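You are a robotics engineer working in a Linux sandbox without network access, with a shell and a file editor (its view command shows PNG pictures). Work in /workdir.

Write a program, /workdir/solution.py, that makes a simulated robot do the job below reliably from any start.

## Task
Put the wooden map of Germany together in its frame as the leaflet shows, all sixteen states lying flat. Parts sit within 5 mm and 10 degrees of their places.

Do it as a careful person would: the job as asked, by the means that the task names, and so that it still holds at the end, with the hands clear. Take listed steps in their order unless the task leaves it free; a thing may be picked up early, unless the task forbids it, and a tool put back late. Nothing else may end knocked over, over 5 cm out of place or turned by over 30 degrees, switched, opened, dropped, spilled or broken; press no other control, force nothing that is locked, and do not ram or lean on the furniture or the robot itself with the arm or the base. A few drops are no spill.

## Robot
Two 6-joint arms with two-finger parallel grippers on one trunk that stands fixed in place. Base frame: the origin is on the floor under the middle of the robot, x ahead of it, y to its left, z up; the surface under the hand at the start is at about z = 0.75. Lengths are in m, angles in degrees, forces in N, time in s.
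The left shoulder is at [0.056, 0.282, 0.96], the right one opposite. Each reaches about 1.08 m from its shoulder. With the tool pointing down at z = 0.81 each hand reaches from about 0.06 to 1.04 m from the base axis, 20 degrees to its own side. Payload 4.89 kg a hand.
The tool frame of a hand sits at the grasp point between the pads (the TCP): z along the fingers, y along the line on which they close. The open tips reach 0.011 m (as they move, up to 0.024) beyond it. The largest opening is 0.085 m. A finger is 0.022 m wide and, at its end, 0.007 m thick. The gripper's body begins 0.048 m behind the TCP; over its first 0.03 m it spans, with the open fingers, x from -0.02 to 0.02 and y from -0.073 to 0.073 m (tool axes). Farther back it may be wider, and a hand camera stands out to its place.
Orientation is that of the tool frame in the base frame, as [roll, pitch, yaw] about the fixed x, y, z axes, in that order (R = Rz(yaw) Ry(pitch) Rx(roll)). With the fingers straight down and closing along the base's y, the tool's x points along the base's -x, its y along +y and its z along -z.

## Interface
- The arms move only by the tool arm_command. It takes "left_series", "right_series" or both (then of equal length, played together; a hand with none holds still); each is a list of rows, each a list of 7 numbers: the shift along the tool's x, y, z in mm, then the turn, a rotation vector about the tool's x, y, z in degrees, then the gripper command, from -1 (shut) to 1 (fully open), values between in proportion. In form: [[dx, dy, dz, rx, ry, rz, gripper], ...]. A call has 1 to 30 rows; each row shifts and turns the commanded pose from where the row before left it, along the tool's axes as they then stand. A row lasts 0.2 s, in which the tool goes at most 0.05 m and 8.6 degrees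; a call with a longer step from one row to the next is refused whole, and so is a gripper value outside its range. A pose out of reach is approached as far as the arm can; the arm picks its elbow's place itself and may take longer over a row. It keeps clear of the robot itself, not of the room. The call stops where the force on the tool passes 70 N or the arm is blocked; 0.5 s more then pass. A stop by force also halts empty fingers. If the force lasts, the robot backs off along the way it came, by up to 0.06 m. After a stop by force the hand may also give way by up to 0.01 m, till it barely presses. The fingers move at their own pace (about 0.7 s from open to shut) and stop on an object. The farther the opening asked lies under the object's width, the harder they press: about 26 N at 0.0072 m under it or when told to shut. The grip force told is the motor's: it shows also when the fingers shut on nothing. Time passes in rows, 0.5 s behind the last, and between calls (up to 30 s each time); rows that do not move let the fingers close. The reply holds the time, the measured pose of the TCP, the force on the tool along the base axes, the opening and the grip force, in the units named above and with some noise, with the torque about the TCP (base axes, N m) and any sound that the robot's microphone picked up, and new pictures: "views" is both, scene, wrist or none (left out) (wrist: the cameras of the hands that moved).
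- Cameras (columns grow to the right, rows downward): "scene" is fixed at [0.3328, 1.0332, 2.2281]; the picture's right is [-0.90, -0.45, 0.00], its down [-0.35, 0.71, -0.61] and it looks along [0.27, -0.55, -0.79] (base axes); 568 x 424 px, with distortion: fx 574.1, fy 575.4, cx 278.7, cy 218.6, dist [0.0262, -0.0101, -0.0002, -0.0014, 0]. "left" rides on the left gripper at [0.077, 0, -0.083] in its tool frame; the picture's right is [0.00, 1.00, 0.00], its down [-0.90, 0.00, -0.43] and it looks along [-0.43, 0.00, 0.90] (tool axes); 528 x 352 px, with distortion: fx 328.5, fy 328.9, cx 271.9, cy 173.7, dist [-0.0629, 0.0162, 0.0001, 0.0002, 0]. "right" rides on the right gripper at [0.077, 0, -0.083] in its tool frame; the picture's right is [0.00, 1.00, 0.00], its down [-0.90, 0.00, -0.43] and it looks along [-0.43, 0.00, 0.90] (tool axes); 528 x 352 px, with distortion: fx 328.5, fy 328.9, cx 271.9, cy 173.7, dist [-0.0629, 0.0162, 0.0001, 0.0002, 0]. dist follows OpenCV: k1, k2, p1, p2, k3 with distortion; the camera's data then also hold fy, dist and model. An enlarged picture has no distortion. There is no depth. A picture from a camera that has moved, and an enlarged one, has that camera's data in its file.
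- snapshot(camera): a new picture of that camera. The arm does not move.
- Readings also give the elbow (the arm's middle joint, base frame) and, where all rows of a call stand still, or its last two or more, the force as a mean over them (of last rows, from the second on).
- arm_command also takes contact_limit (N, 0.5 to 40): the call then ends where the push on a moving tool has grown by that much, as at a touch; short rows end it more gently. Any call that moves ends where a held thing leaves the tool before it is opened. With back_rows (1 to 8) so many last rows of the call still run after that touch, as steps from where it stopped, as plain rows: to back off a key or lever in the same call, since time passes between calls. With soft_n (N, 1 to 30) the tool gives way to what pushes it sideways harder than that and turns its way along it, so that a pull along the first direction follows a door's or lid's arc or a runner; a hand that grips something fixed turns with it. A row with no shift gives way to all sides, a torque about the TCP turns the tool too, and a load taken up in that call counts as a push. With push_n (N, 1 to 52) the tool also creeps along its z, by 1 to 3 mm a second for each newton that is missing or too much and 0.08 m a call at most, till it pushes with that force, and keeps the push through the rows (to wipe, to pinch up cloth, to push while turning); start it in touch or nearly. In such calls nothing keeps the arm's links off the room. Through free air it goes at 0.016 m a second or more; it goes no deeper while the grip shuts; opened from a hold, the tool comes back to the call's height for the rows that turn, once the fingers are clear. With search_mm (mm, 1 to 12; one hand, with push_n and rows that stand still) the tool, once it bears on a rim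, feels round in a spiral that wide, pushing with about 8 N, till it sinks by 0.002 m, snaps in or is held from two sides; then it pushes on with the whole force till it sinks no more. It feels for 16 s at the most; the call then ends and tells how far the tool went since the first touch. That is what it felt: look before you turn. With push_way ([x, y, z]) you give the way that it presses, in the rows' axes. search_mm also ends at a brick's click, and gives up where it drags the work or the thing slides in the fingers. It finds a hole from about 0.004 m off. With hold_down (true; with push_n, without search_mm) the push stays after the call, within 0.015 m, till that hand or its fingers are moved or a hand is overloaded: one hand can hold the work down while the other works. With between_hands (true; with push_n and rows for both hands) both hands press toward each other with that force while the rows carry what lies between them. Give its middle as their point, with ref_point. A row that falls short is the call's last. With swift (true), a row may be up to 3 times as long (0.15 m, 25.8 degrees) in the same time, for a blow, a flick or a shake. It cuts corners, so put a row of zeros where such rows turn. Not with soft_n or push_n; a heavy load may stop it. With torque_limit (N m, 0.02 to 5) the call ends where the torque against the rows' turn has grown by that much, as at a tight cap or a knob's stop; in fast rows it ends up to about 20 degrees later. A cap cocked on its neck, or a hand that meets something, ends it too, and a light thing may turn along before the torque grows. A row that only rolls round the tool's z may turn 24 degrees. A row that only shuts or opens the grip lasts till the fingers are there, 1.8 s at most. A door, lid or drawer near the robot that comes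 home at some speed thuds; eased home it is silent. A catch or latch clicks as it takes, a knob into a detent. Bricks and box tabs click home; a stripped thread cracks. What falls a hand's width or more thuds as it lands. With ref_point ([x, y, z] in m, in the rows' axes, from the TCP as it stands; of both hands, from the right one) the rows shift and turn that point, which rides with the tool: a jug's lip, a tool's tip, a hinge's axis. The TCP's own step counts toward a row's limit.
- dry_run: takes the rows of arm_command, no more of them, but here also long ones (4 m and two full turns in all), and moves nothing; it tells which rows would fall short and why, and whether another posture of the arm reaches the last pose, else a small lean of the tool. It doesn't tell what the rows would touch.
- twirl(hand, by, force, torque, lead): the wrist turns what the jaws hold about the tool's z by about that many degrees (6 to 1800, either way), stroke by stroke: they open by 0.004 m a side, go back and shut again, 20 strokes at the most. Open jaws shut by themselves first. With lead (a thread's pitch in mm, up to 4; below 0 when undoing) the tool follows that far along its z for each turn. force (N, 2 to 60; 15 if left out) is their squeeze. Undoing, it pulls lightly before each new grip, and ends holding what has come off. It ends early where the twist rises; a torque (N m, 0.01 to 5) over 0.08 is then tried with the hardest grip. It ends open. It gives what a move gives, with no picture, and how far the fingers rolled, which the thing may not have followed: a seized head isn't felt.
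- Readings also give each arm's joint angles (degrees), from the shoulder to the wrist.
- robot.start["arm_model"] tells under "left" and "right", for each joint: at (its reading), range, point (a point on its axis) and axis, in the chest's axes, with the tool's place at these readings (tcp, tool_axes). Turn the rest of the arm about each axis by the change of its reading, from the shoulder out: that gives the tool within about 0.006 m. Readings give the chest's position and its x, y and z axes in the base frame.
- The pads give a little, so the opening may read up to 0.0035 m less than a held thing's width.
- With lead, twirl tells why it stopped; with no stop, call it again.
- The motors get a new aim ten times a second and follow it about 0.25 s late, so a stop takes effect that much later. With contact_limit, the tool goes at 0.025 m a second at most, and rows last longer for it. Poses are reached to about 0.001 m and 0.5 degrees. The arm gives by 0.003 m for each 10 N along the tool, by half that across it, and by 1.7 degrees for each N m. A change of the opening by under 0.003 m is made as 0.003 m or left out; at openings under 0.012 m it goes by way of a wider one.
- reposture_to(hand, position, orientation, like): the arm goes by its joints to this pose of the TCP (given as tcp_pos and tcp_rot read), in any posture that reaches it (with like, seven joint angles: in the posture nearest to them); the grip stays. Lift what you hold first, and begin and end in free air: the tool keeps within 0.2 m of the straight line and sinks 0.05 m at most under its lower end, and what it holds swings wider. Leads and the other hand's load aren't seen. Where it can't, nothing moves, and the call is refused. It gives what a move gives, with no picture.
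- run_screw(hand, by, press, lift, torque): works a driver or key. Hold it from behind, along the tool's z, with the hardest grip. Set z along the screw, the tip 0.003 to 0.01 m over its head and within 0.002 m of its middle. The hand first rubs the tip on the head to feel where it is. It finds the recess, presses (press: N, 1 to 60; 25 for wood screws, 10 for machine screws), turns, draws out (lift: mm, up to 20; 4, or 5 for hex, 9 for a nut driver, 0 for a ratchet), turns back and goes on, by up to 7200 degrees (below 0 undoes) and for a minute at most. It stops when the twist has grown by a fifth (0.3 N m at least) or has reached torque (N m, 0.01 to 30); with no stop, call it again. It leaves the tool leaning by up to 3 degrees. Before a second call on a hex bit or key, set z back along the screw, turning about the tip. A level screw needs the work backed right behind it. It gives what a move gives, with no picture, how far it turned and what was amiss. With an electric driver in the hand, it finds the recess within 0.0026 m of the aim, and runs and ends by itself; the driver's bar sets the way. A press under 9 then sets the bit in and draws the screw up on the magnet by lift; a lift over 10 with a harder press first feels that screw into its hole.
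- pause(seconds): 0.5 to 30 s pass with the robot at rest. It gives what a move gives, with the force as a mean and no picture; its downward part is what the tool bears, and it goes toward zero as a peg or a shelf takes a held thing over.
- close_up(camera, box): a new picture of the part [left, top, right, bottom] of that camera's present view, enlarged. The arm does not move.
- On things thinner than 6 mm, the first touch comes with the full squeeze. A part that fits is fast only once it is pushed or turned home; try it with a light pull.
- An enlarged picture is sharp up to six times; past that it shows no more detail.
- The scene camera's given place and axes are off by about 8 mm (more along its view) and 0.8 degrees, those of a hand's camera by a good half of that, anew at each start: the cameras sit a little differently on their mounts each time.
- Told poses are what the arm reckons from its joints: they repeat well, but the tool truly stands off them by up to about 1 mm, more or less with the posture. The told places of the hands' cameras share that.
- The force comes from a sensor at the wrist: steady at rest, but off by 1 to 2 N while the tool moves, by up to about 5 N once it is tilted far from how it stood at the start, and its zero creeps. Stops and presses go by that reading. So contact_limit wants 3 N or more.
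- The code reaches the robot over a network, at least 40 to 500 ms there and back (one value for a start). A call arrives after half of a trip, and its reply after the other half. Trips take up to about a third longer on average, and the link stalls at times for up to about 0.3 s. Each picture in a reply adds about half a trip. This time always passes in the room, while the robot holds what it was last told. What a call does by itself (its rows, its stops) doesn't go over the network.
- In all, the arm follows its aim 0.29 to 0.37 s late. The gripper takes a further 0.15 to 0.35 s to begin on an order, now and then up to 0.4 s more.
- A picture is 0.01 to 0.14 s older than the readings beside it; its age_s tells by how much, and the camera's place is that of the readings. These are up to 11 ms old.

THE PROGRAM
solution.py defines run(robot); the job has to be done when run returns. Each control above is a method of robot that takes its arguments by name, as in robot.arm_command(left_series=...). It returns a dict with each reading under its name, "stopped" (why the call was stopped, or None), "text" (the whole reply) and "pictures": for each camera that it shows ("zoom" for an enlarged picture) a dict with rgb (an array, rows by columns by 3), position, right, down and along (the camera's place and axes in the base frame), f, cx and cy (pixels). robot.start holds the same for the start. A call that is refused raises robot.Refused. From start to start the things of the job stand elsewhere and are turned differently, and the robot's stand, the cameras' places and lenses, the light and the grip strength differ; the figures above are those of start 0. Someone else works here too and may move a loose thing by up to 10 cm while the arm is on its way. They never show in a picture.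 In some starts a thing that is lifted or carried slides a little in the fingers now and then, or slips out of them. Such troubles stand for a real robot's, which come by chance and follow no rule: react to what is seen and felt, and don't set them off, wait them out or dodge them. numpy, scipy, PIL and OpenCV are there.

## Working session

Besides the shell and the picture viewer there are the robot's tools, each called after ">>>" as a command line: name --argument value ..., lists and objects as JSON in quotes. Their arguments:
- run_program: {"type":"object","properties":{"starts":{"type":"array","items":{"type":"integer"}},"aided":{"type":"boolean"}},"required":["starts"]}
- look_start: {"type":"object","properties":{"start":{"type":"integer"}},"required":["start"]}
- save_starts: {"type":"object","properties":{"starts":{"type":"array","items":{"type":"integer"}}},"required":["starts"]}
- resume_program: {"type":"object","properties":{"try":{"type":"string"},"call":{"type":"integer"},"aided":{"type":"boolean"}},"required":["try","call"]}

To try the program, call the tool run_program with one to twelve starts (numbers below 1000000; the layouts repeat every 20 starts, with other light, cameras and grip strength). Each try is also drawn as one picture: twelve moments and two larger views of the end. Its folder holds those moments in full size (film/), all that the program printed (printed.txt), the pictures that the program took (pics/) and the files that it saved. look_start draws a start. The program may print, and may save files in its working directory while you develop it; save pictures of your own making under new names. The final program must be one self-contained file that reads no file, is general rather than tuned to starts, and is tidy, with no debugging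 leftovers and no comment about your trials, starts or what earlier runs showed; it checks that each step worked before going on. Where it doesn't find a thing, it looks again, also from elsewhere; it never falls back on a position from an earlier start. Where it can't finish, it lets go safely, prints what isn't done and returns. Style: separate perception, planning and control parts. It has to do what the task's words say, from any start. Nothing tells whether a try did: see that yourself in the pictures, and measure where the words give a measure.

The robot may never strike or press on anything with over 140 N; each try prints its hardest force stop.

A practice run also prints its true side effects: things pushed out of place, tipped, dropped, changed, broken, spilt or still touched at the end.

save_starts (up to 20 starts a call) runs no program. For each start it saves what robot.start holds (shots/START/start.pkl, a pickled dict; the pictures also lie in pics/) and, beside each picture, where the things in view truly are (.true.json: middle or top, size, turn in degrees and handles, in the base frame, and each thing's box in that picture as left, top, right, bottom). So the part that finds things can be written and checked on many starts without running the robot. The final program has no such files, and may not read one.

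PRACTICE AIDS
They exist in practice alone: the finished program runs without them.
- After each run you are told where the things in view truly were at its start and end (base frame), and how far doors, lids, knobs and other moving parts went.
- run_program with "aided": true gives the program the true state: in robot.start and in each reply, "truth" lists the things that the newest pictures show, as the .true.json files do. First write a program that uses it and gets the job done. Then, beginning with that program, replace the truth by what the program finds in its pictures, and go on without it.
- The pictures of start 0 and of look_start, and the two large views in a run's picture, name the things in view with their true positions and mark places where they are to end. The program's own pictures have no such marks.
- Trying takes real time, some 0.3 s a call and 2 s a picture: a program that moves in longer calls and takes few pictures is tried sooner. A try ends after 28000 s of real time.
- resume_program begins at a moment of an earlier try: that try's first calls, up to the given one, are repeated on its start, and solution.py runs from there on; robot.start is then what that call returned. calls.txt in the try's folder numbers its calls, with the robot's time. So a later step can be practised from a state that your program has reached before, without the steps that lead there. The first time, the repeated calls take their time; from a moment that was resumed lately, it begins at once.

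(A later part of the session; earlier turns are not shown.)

View /workdir/v/m0.png

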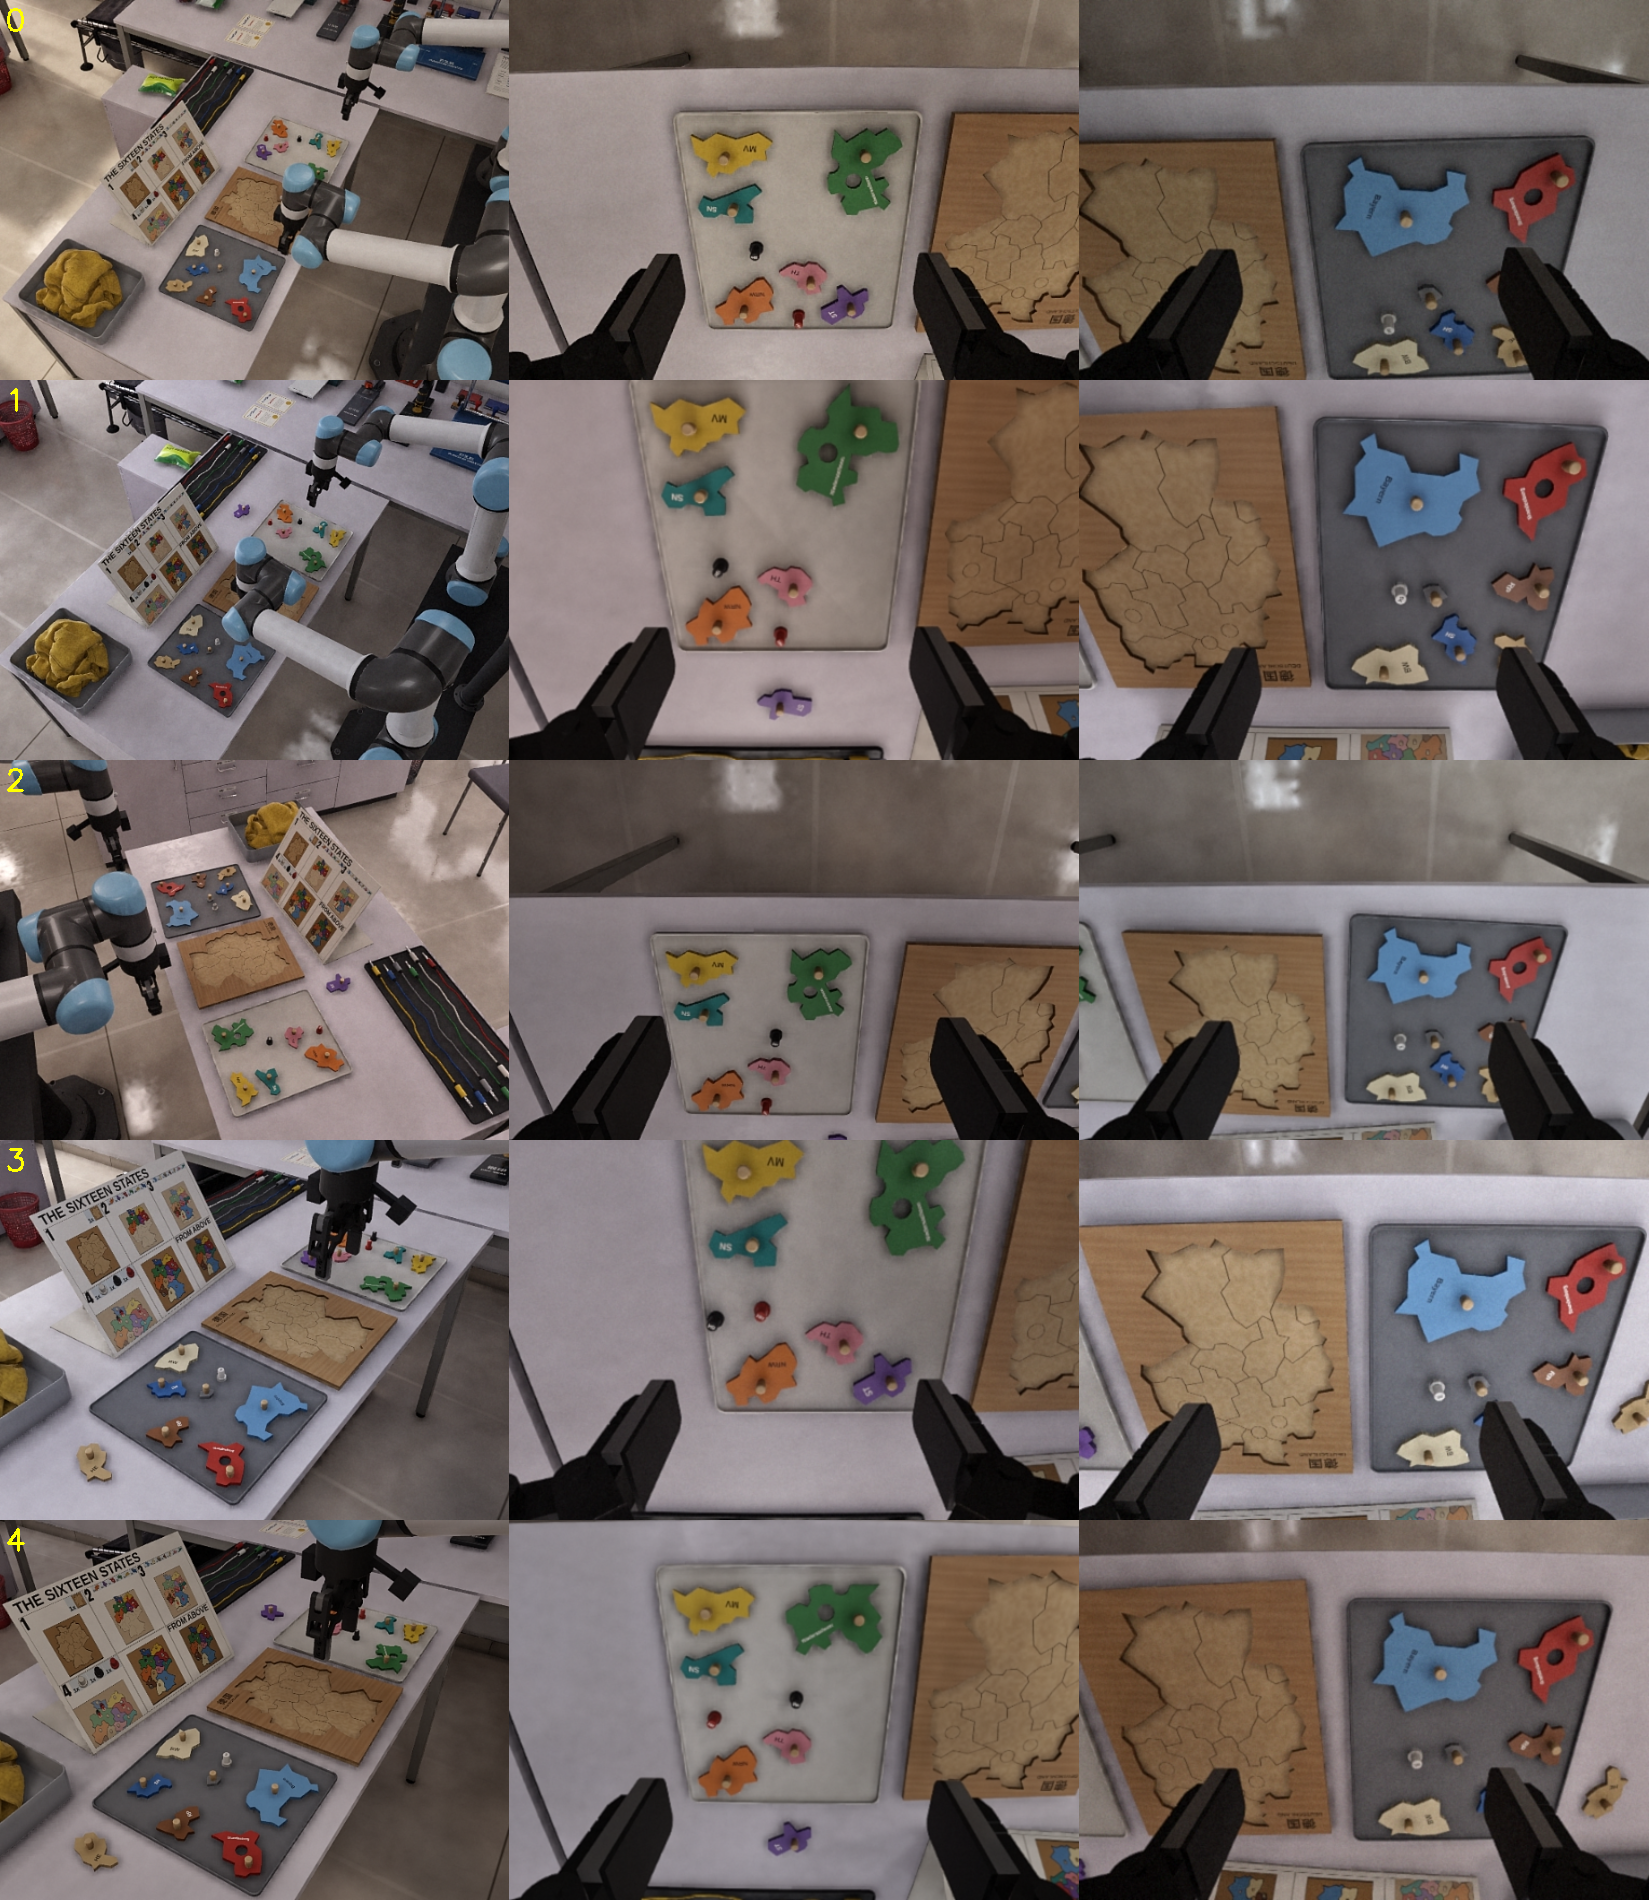

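View /workdir/v/m1.png

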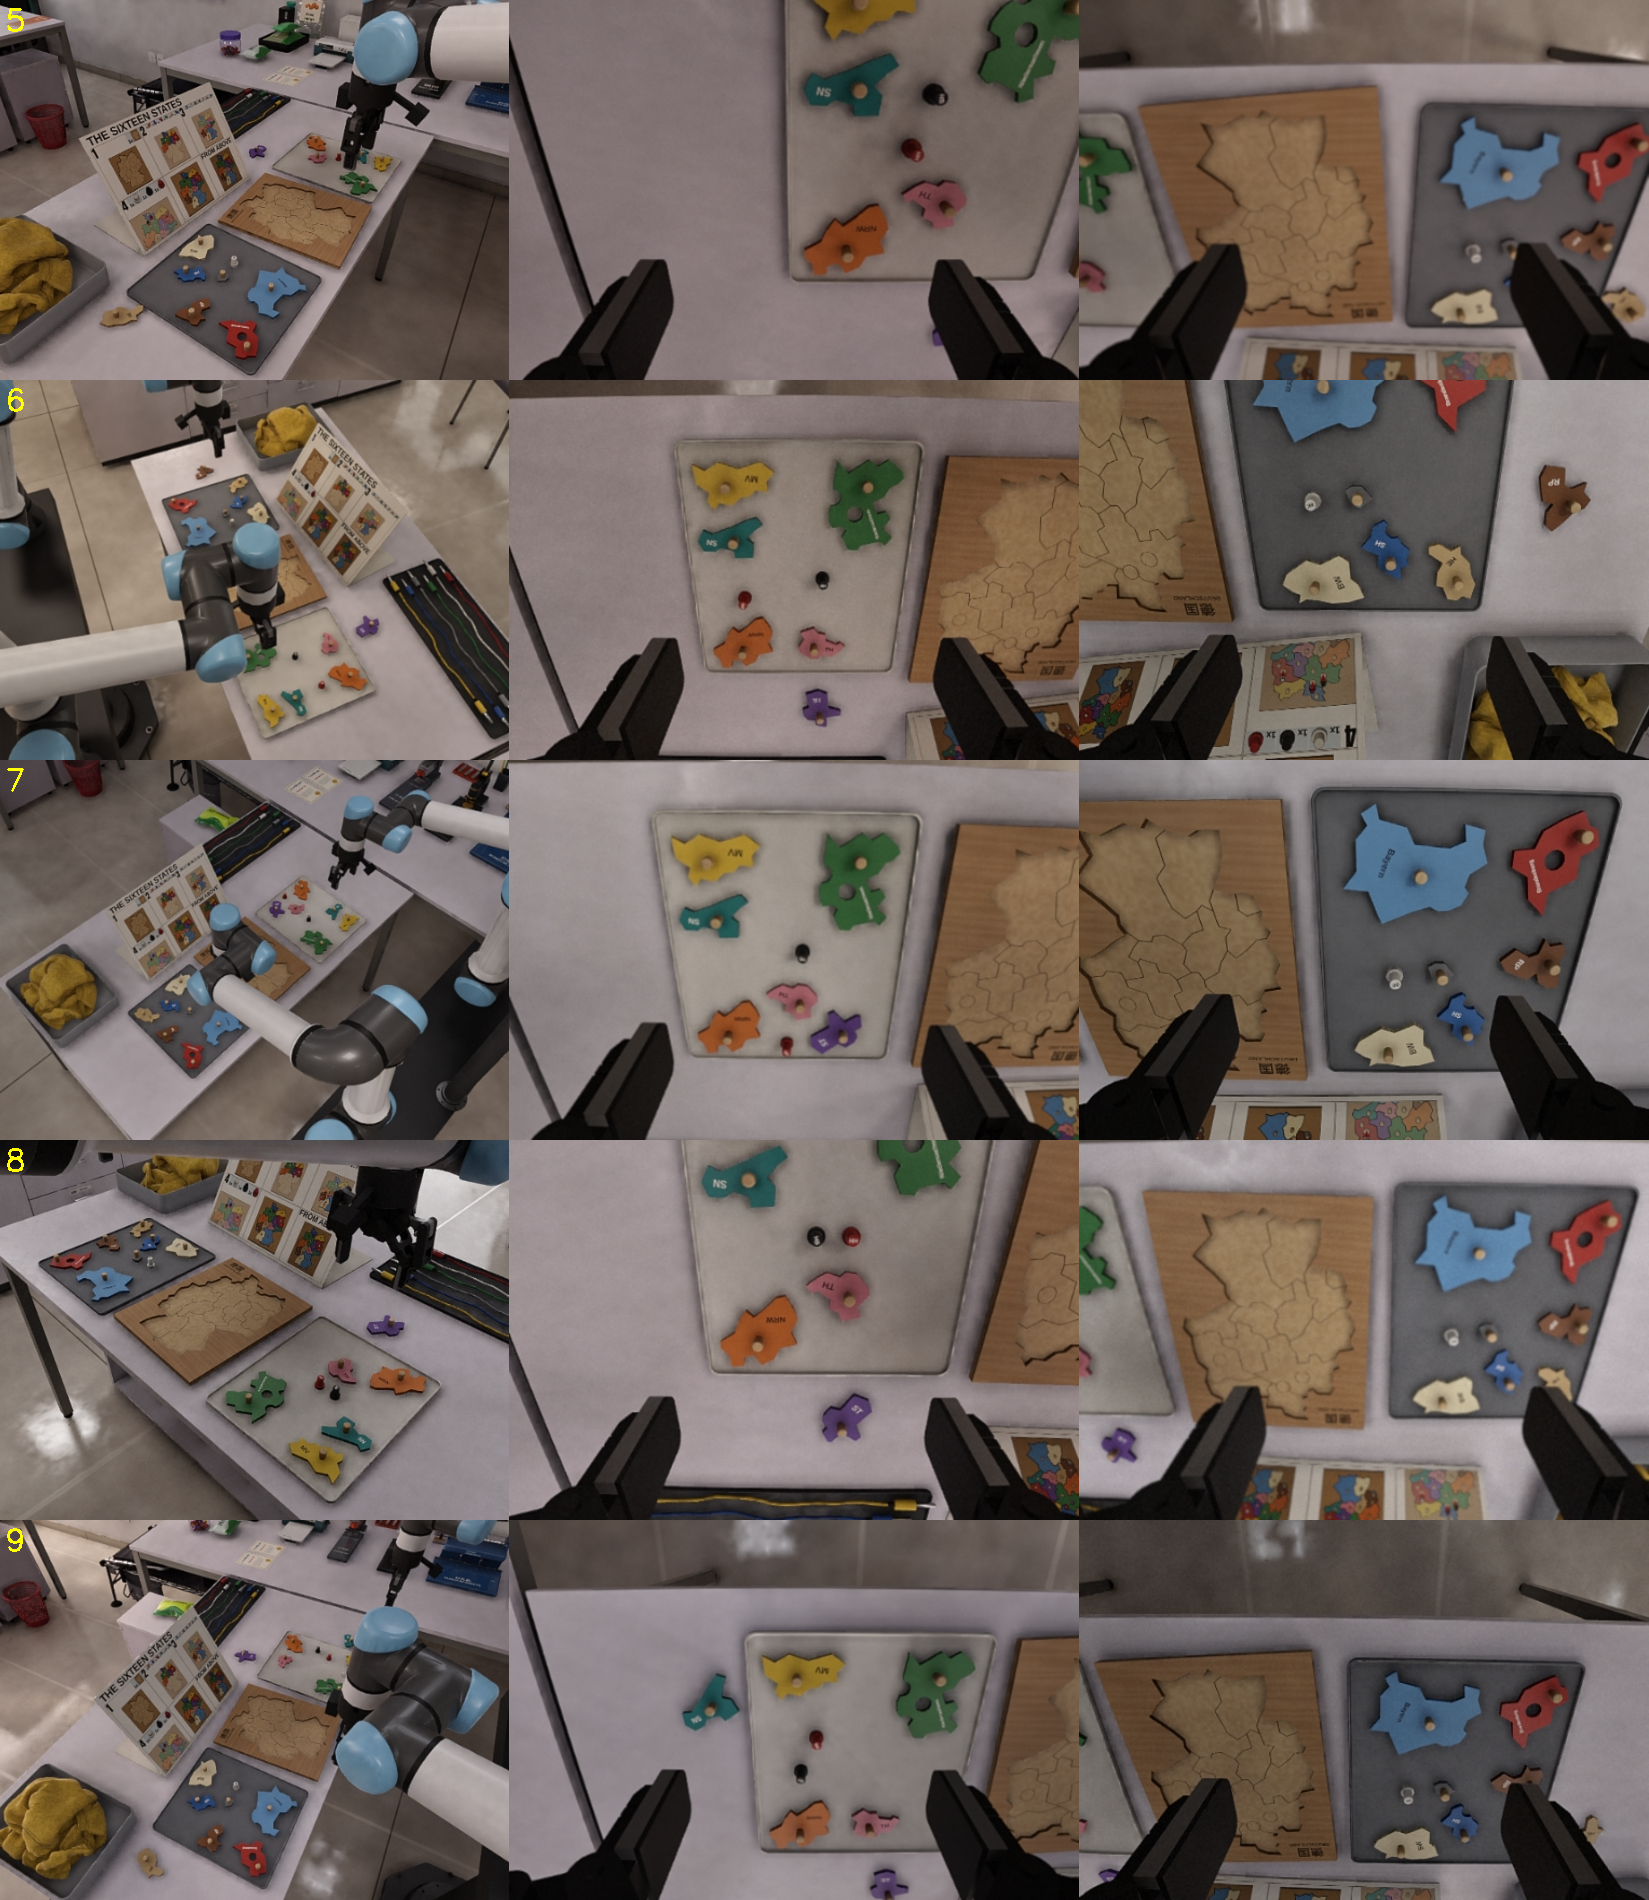

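View /workdir/v/m2.png

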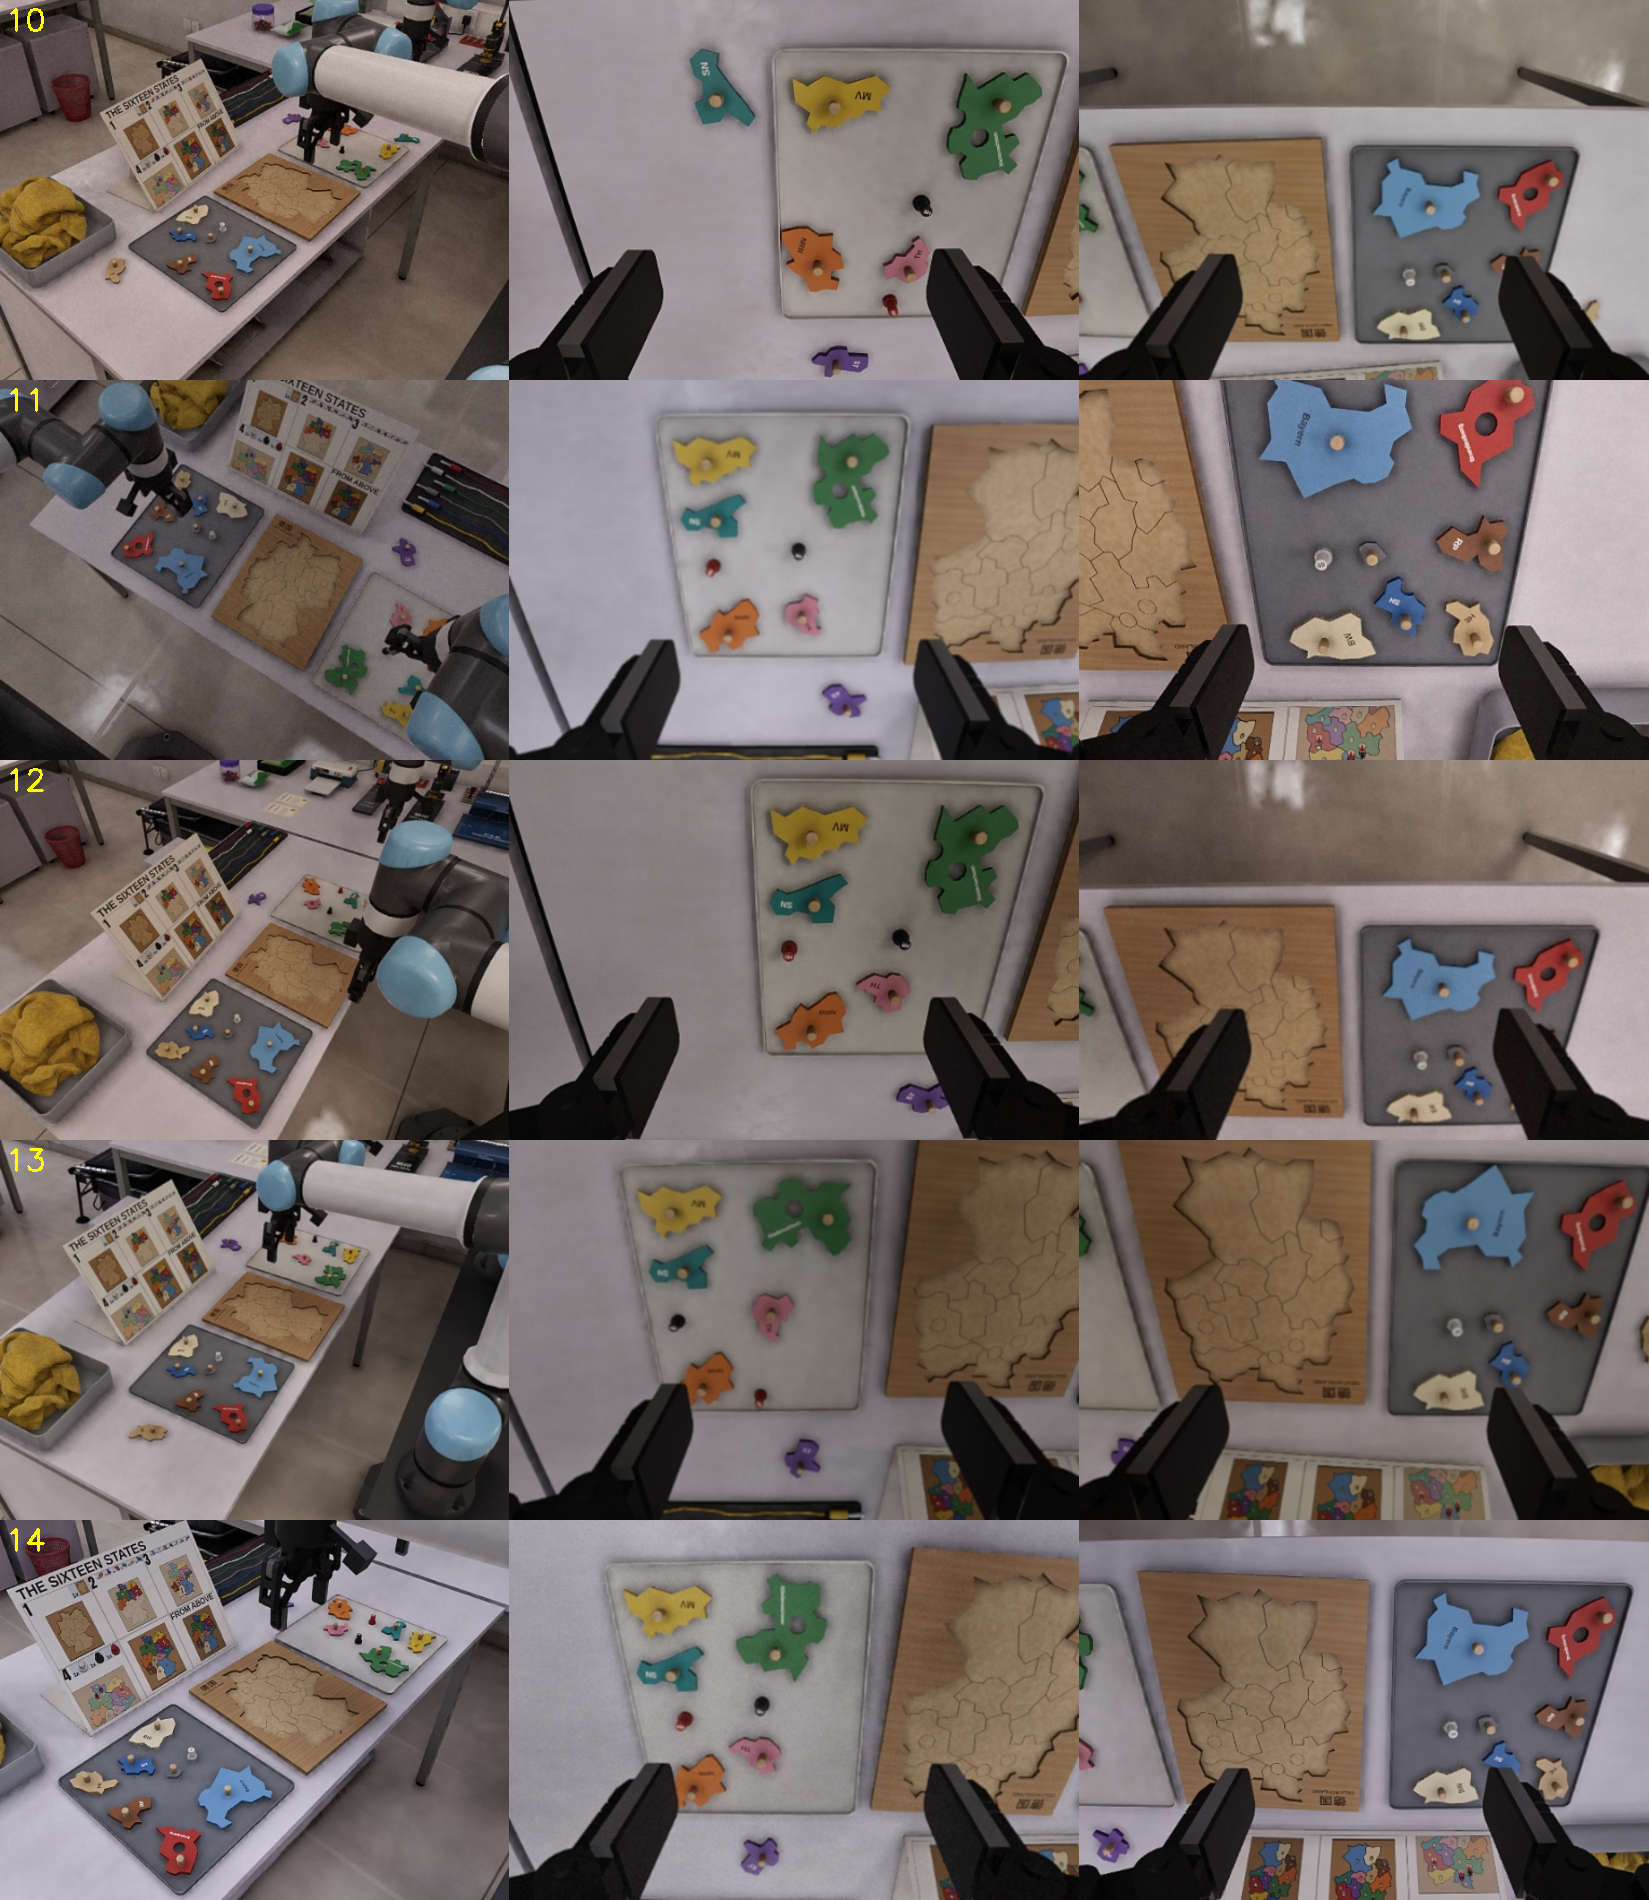

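View /workdir/v/m3.png

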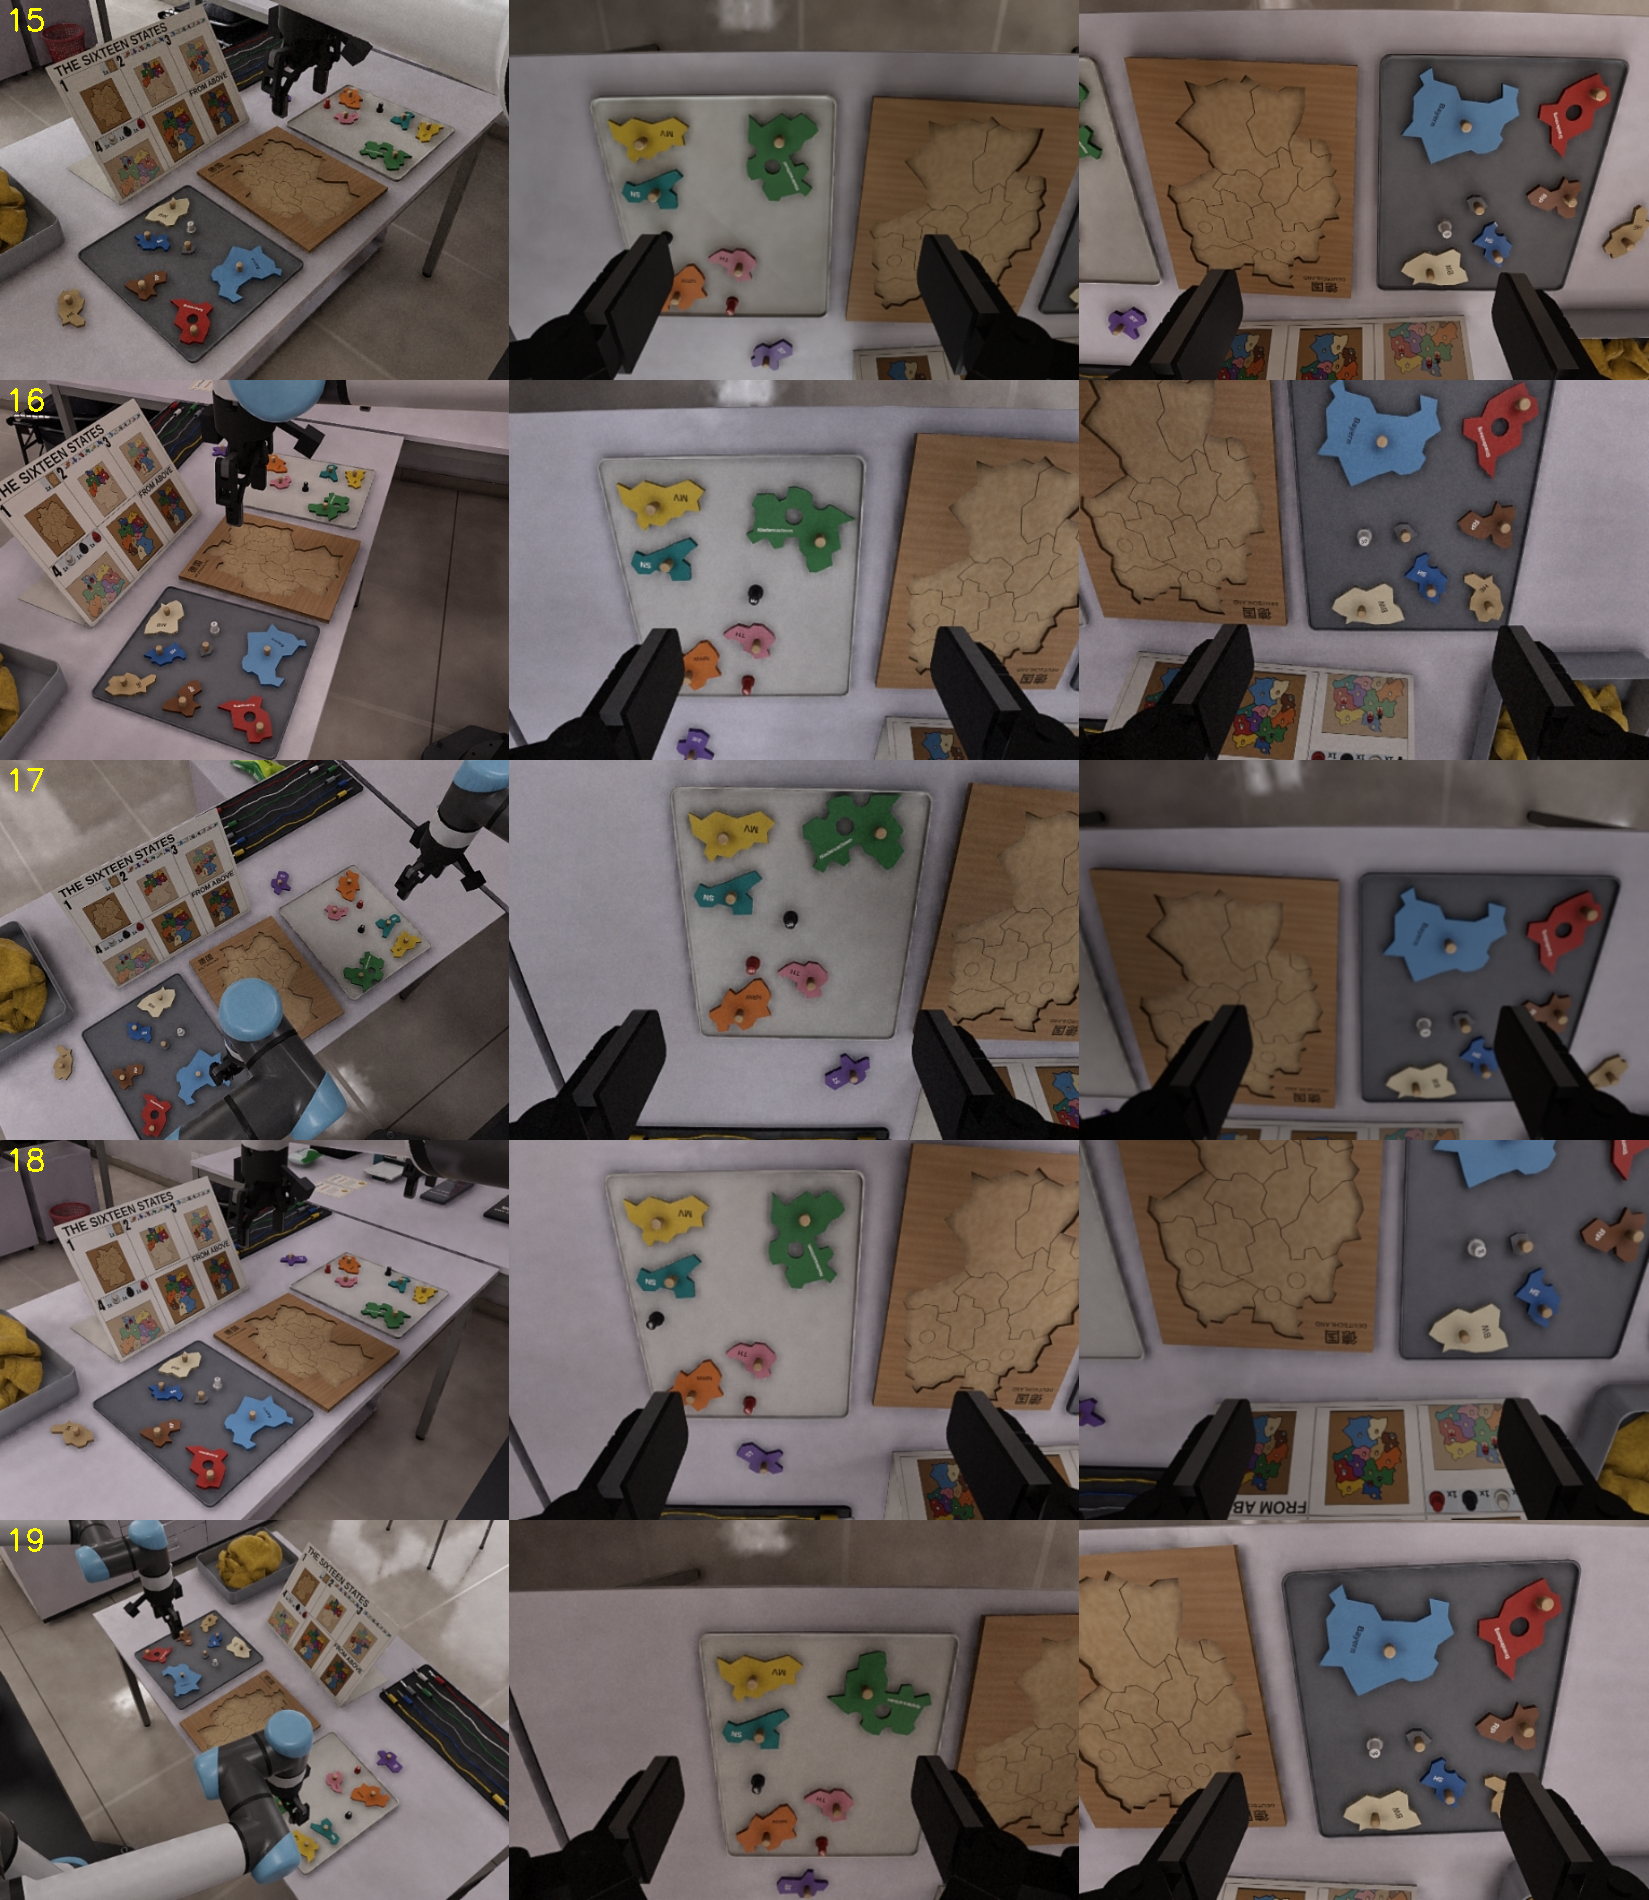

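```bash
cd /workdir; cat > tr.py <<'E'
import json,glob,pickle,numpy as np
T={}
for s in range(20):
    for c in ['scene','left','right']:
        for t in json.load(open(f'shots/{s}/pics/000_{c}.true.json'))['things']:
            T.setdefault(t['name'],{})[s]=t
for n,d in T.items():
    a=np.array([t['centre']+[t['yaw']] for t in d.values()])
    print(n,len(d),'x',a[:,0].min(),a[:,0].max(),'y',a[:,1].min(),a[:,1].max(),'z',a[:,2].min(),a[:,2].max(), list(d.values())[0]['size'])
    print('    yaw',a[:,3].astype(int).tolist())
for s in range(20):
    d=pickle.load(open(f'shots/{s}/start.pkl','rb'))
    f=T['map frame'][s]
    p=d['pictures']['left'];q=d['pictures']['right']
    print(s,f['centre'],f['yaw'],f['foot_top_z'],d['left_tcp_pos'],d['right_tcp_pos'],d['chest position'],p['f'],q['f'],p['rgb'].shape,p['dist'][:2])
E
python3 tr.py
```

```text
map frame 20 x 0.593 0.783 y -0.098 0.103 z 0.757 0.757 [0.26, 0.33, 0.013]
    yaw [-90, -89, -91, -90, -88, -86, -90, -90, -92, -87, -88, -88, -90, -91, -93, -92, -92, -93, -93, -88]
bavaria piece 20 x 0.516 0.68 y 0.154 0.353 z 0.766 0.766 [0.119, 0.126, 0.024]
    yaw [-20, -22, -25, -21, -21, -23, -21, -21, -21, -21, -21, -21, -21, 173, -21, -21, -21, -21, -21, -19]
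lower saxony piece 20 x 0.515 0.674 y -0.323 -0.134 z 0.766 0.766 [0.119, 0.099, 0.024]
    yaw [-157, 165, -157, -157, 120, 165, -157, -157, -157, -157, -157, -157, -157, 114, -1, -157, 89, 121, -157, -103]
north rhine-westphalia piece 20 x 0.726 0.877 y -0.482 -0.28 z 0.766 0.766 [0.087, 0.084, 0.024]
    yaw [-88, -88, -88, -88, -88, -88, -88, -88, -88, -88, -14, -88, -88, -88, -88, -88, -88, -89, -88, -88]
baden-wuerttemberg piece 20 x 0.743 0.898 y 0.143 0.343 z 0.766 0.766 [0.07, 0.087, 0.024]
    yaw [-158, -160, -162, -159, -159, -160, -159, -159, -159, -159, -159, -159, -159, -159, -159, -159, -159, -159, -159, -157]
brandenburg piece 20 x 0.521 0.673 y 0.295 0.494 z 0.766 0.766 [0.083, 0.083, 0.024]
    yaw [-152, -155, -157, -154, -154, -155, -154, -154, -154, -154, -154, -154, -154, -154, -154, -154, -154, -154, -154, -151]
mecklenburg piece 20 x 0.504 0.654 y -0.478 -0.273 z 0.766 0.766 [0.093, 0.06, 0.024]
    yaw [-95, -95, -95, -95, -95, -95, -95, -95, -95, -95, -95, -95, -95, -95, -95, -95, -95, -97, -95, -95]
saxony-anhalt piece 20 x 0.781 1.029 y -0.412 -0.127 z 0.762 0.766 [0.062, 0.08, 0.024]
    yaw [-150, -21, 83, -150, -157, 174, 91, -150, 45, 95, -17, 119, 151, 63, -132, 25, 62, -151, 130, 173]
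hesse piece 20 x 0.663 0.887 y 0.349 0.605 z 0.762 0.766 [0.058, 0.086, 0.024]
    yaw [-40, -43, -45, -89, -79, -18, -42, -42, -42, -89, -113, -42, -42, 140, -42, -90, -42, 87, 126, -39]
rhineland-palatinate piece 20 x 0.623 0.775 y 0.298 0.498 z 0.762 0.766 [0.058, 0.076, 0.024]
    yaw [-30, -33, -35, -32, -32, -33, -82, -32, -32, -32, -32, -32, -32, -32, -32, -32, -32, -32, -32, -29]
saxony piece 20 x 0.565 0.715 y -0.593 -0.282 z 0.762 0.766 [0.076, 0.056, 0.024]
    yaw [-99, -99, -99, -99, -99, -99, -99, -99, -99, -65, -176, -99, -99, -99, -99, -99, -99, -100, -99, -99]
thuringia piece 20 x 0.635 0.87 y -0.375 -0.195 z 0.766 0.766 [0.066, 0.053, 0.024]
    yaw [-105, -105, -105, -105, -105, -105, 85, -105, -105, 102, 167, 34, -105, 1, -105, -105, -105, -106, -105, -105]
schleswig-holstein piece 20 x 0.698 0.85 y 0.224 0.424 z 0.766 0.766 [0.059, 0.059, 0.024]
    yaw [-112, -114, -117, -113, -88, -114, -113, -113, -113, -113, -113, -113, -113, -113, -113, -113, -113, -113, -113, -111]
saarland piece 20 x 0.635 0.788 y 0.192 0.391 z 0.766 0.766 [0.024, 0.025, 0.024]
    yaw [-70, -73, -75, -72, -72, -73, -72, -72, -72, -72, -72, -72, -72, -72, -72, -72, -72, -72, -72, -69]
hamburg peg 20 x 0.672 0.903 y -0.461 -0.254 z 0.766 0.766 [0.018, 0.018, 0.024]
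    yaw [-149, -149, -149, 57, 59, -9, 172, -149, 87, 24, -149, -35, -93, -149, -101, -149, -149, -90, -149, -149]
bremen peg 20 x 0.623 0.784 y -0.48 -0.209 z 0.766 0.766 [0.018, 0.018, 0.024]
    yaw [88, 142, -108, 64, -108, 3, -93, -108, 12, 64, -108, -108, -108, 79, -108, -178, -108, 110, 177, -163]
0 [0.77, 0.052, 0.757] -90.0 [0.75, 0.763] [0.5795, 0.2698, 0.9899] [0.5974, -0.2476, 1.0536] [0.0001, -0.0, 0.96] 328.5 328.5 (352, 528, 3) [-0.0629  0.0162]
1 [0.656, -0.003, 0.757] -89.0 [0.75, 0.763] [0.5676, 0.2116, 1.0185] [0.6079, -0.2802, 1.0426] [0.0001, 0.0001, 0.9599] 328.5 328.5 (352, 528, 3) [-0.0629  0.0162]
2 [0.783, 0.012, 0.757] -91.0 [0.75, 0.763] [0.5208, 0.2085, 1.0876] [0.502, -0.249, 1.0876] [-0.0001, -0.0001, 0.96] 328.5 328.5 (352, 528, 3) [-0.0629  0.0162]
3 [0.664, 0.057, 0.757] -90.0 [0.75, 0.763] [0.5223, 0.2046, 1.0285] [0.6248, -0.2846, 1.0229] [0.0, 0.0001, 0.96] 328.5 328.5 (352, 528, 3) [-0.0629  0.0162]
4 [0.653, -0.003, 0.757] -88.0 [0.75, 0.763] [0.5293, 0.1841, 1.0393] [0.5573, -0.2765, 1.0911] [-0.0, -0.0001, 0.96] 328.5 328.5 (352, 528, 3) [-0.0629  0.0162]
5 [0.702, 0.05, 0.757] -86.0 [0.75, 0.763] [0.5349, 0.167, 1.0564] [0.6949, -0.3781, 0.9897] [0.0, 0.0001, 0.9599] 328.5 328.5 (352, 528, 3) [-0.0629  0.0162]
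6 [0.684, -0.055, 0.757] -90.0 [0.75, 0.763] [0.6669, 0.2553, 1.0522] [0.5418, -0.349, 1.0847] [-0.0, -0.0001, 0.9599] 328.5 328.5 (352, 528, 3) [-0.0629  0.0162]
7 [0.678, 0.055, 0.757] -90.0 [0.75, 0.763] [0.5682, 0.2629, 1.0086] [0.5538, -0.2391, 1.0583] [0.0001, -0.0001, 0.9599] 328.5 328.5 (352, 528, 3) [-0.0629  0.0162]
8 [0.679, -0.048, 0.757] -92.0 [0.75, 0.763] [0.5519, 0.0969, 1.0944] [0.6826, -0.3812, 1.023] [-0.0001, 0.0001, 0.9599] 328.5 328.5 (352, 528, 3) [-0.0629  0.0162]
9 [0.766, -0.098, 0.757] -87.0 [0.75, 0.763] [0.5527, 0.092, 1.0709] [0.5937, -0.4753, 1.0492] [-0.0001, -0.0002, 0.9601] 328.5 328.5 (352, 528, 3) [-0.0629  0.0162]
10 [0.762, -0.047, 0.757] -88.0 [0.75, 0.763] [0.5424, 0.1399, 1.0786] [0.6519, -0.4679, 1.0202] [0.0, -0.0001, 0.9601] 328.5 328.5 (352, 528, 3) [-0.0629  0.0162]
11 [0.725, -0.053, 0.757] -88.0 [0.75, 0.763] [0.6707, 0.242, 1.0011] [0.6256, -0.3338, 1.0807] [0.0001, 0.0, 0.9599] 328.5 328.5 (352, 528, 3) [-0.0629  0.0162]
12 [0.742, 0.004, 0.757] -90.0 [0.75, 0.763] [0.5317, 0.1776, 1.0416] [0.6772, -0.3939, 1.0265] [-0.0, -0.0, 0.9603] 328.5 328.5 (352, 528, 3) [-0.0629  0.0162]
13 [0.593, 0.054, 0.757] -91.0 [0.75, 0.763] [0.529, 0.1859, 1.0776] [0.5276, -0.1884, 1.0808] [-0.0001, 0.0, 0.96] 328.5 328.5 (352, 528, 3) [-0.0629  0.0162]
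14 [0.662, -0.005, 0.757] -93.0 [0.75, 0.763] [0.5445, 0.1334, 1.0824] [0.5595, -0.2352, 1.0533] [0.0, 0.0, 0.9601] 328.5 328.5 (352, 528, 3) [-0.0629  0.0162]
15 [0.675, -0.05, 0.757] -92.0 [0.75, 0.763] [0.5505, 0.1061, 1.0855] [0.5006, -0.2521, 1.0643] [-0.0, -0.0, 0.96] 328.5 328.5 (352, 528, 3) [-0.0629  0.0162]
16 [0.702, 0.009, 0.757] -92.0 [0.75, 0.763] [0.6653, 0.2525, 1.0796] [0.5785, -0.2269, 1.0441] [-0.0001, 0.0, 0.96] 328.5 328.5 (352, 528, 3) [-0.0629  0.0162]
17 [0.718, 0.103, 0.757] -93.0 [0.75, 0.763] [0.5427, 0.2765, 1.0298] [0.6228, -0.1998, 1.0747] [-0.0002, -0.0001, 0.9601] 328.5 328.5 (352, 528, 3) [-0.0629  0.0162]
18 [0.598, 0.006, 0.757] -93.0 [0.75, 0.763] [0.6337, 0.1312, 1.0561] [0.5143, -0.2232, 1.0808] [-0.0001, 0.0002, 0.9599] 328.5 328.5 (352, 528, 3) [-0.0629  0.0162]
19 [0.694, -0.057, 0.757] -88.0 [0.75, 0.763] [0.599, 0.1928, 1.0221] [0.5408, -0.3824, 1.0308] [0.0001, 0.0002, 0.96] 328.5 328.5 (352, 528, 3) [-0.0629  0.0162]
```

>>> look_start --start 3

```text
time: 0.0
left_tcp_pos: [0.5223, 0.2046, 1.0285]
left_tcp_rot: [180.0, 0.1, -180.0]
left_force: [0.0, 0.0, 0.0]
left_ft_torque: [0.0, 0.0, 0.0]
left_opening: 0.0852
left_grasp_force: 0.2
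left_joint angles: [9.7, 2.2, 0.0, 104.7, 107.1, 90.0, 9.7]
left_elbow: [0.0749, 0.41, 1.3849]
right_tcp_pos: [0.6248, -0.2846, 1.0229]
right_tcp_rot: [180.0, 0.0, 180.0]
right_force: [0.0, 0.0, 0.0]
right_ft_torque: [0.0, 0.0, 0.0]
right_opening: 0.0852
right_grasp_force: 0.1
right_joint angles: [0.2, 12.1, 0.0, 94.3, 106.4, 90.0, 0.2]
right_elbow: [0.149, -0.413, 1.3759]
chest position: [0.0, 0.0001, 0.96]
chest axes: [[1.0, -0.0004, 0.0], [0.0004, 1.0, 0.0], [0.0, 0.0, 1.0]]
pictures: runs/002_start3/pics/000_scene.png, runs/002_start3/pics/000_right.png, runs/002_start3/pics/000_left.png
```

View /workdir/runs/002_start3/pics/000_scene.png

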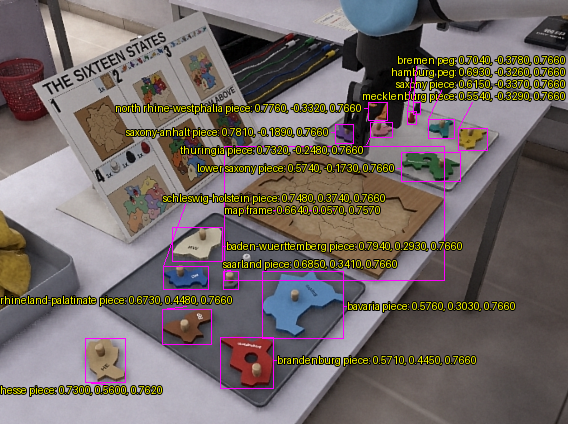

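```bash
cd /workdir; mkdir -p dev; cat > dev/base.py <<'E'
import numpy as np, pickle, time
from scipy.spatial.transform import Rotation as Rot

def rot_of(rpy): return Rot.from_euler('xyz', rpy, degrees=True).as_matrix()
def down(yaw, tilt=0):
    return (Rot.from_euler('z', yaw, degrees=True)*Rot.from_euler('xyz',[180,0,180],degrees=True)*Rot.from_euler('y',tilt,degrees=True)).as_matrix()
class Arm:
    def __init__(s, robot, side):
        s.robot=robot; s.side=side; s.grip=1.0; s.read(robot.start)
        s.cp=s.p.copy(); s.cR=s.R.copy()
    def read(s,r):
        s.r=r; s.p=np.array(r[s.side+'_tcp_pos']); s.R=rot_of(r[s.side+'_tcp_rot'])
    def rows(s,p,R,step=45,turn=8,p0=None,R0=None):
        p0=s.p if p0 is None else p0; R0=s.R if R0 is None else R0
        d=np.array(p)-p0; w=Rot.from_matrix(R0.T@R).as_rotvec()
        n=int(max(1,np.ceil(np.linalg.norm(d)*1000/step),np.ceil(np.degrees(np.linalg.norm(w))/turn)))
        rows=[];Rc=R0
        for i in range(n):
            rows.append([*(Rc.T@d*1000/n),*np.degrees(w/n),s.grip]); Rc=Rc@Rot.from_rotvec(w/n).as_matrix()
        return [[float(x) for x in r] for r in rows]
    def go(s,p,R,step=45,turn=8,**k):
        rows=s.rows(p,R,step,turn)
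        while rows:
            r=s.robot.arm_command(**{s.side+'_series':rows[:30]},**k); rows=rows[30:]
        s.read(r)
        print(s.side,'goal',np.round(p,4),'err mm',np.round((s.p-p)*1000,2),'rot',np.round(np.degrees(Rot.from_matrix(R.T@s.R).as_rotvec()),2),r['stopped'],r['time'])
        return r
E
cat dev/base.py > solution.py; cat >> solution.py <<'E'
def run(robot):
    L=Arm(robot,'left'); R=Arm(robot,'right')
    log=[]
    def keep(tag,r):
        log.append((tag,{k:v for k,v in r.items()}))
    r=robot.close_up(camera='scene',box=[20,20,260,250]); keep('leaf',r); print(r['text']); print({k:(v if k!='rgb' else v.shape) for k,v in r['pictures']['zoom'].items()})
    print(r.keys())
    r=robot.close_up(camera='scene',box=[80,40,170,130]); keep('leaf',r)
    r=robot.close_up(camera='scene',box=[140,20,230,110]); keep('leaf',r)
    R.go([0.55,-0.4,1.0],down(0))
    r=L.go([0.80,0.06,1.0],down(0,-35),views='wrist'); keep('leafw',r); print(r['text'])
    r=robot.close_up(camera='left',box=[0,0,528,352]); keep('leafw',r); print(r['text']); print({k:(v if k!='rgb' else v.shape) for k,v in r['pictures']['zoom'].items()})
    r=robot.close_up(camera='left',box=[130,50,400,230]); keep('leafw',r)
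    r=L.go([0.66,0.06,0.98],down(0,25.4),views='wrist'); keep('top',r)
    r=robot.close_up(camera='left',box=[0,0,528,352]); keep('top',r)
    r=robot.close_up(camera='left',box=[200,100,300,200]); keep('top',r);print({k:(v if k!='rgb' else v.shape) for k,v in r['pictures']['zoom'].items()})
    r=robot.close_up(camera='left',box=[200,100,400,150]); keep('top',r);print({k:(v if k!='rgb' else v.shape) for k,v in r['pictures']['zoom'].items()})
    r=L.go([0.66,0.06,0.98],down(0,-25.4),views='wrist'); keep('top',r)
    r=robot.snapshot(camera='scene'); print(r.keys()); print(r['text'])
    pickle.dump(log,open('log.pkl','wb'))
E
```

```text
(no output)
```

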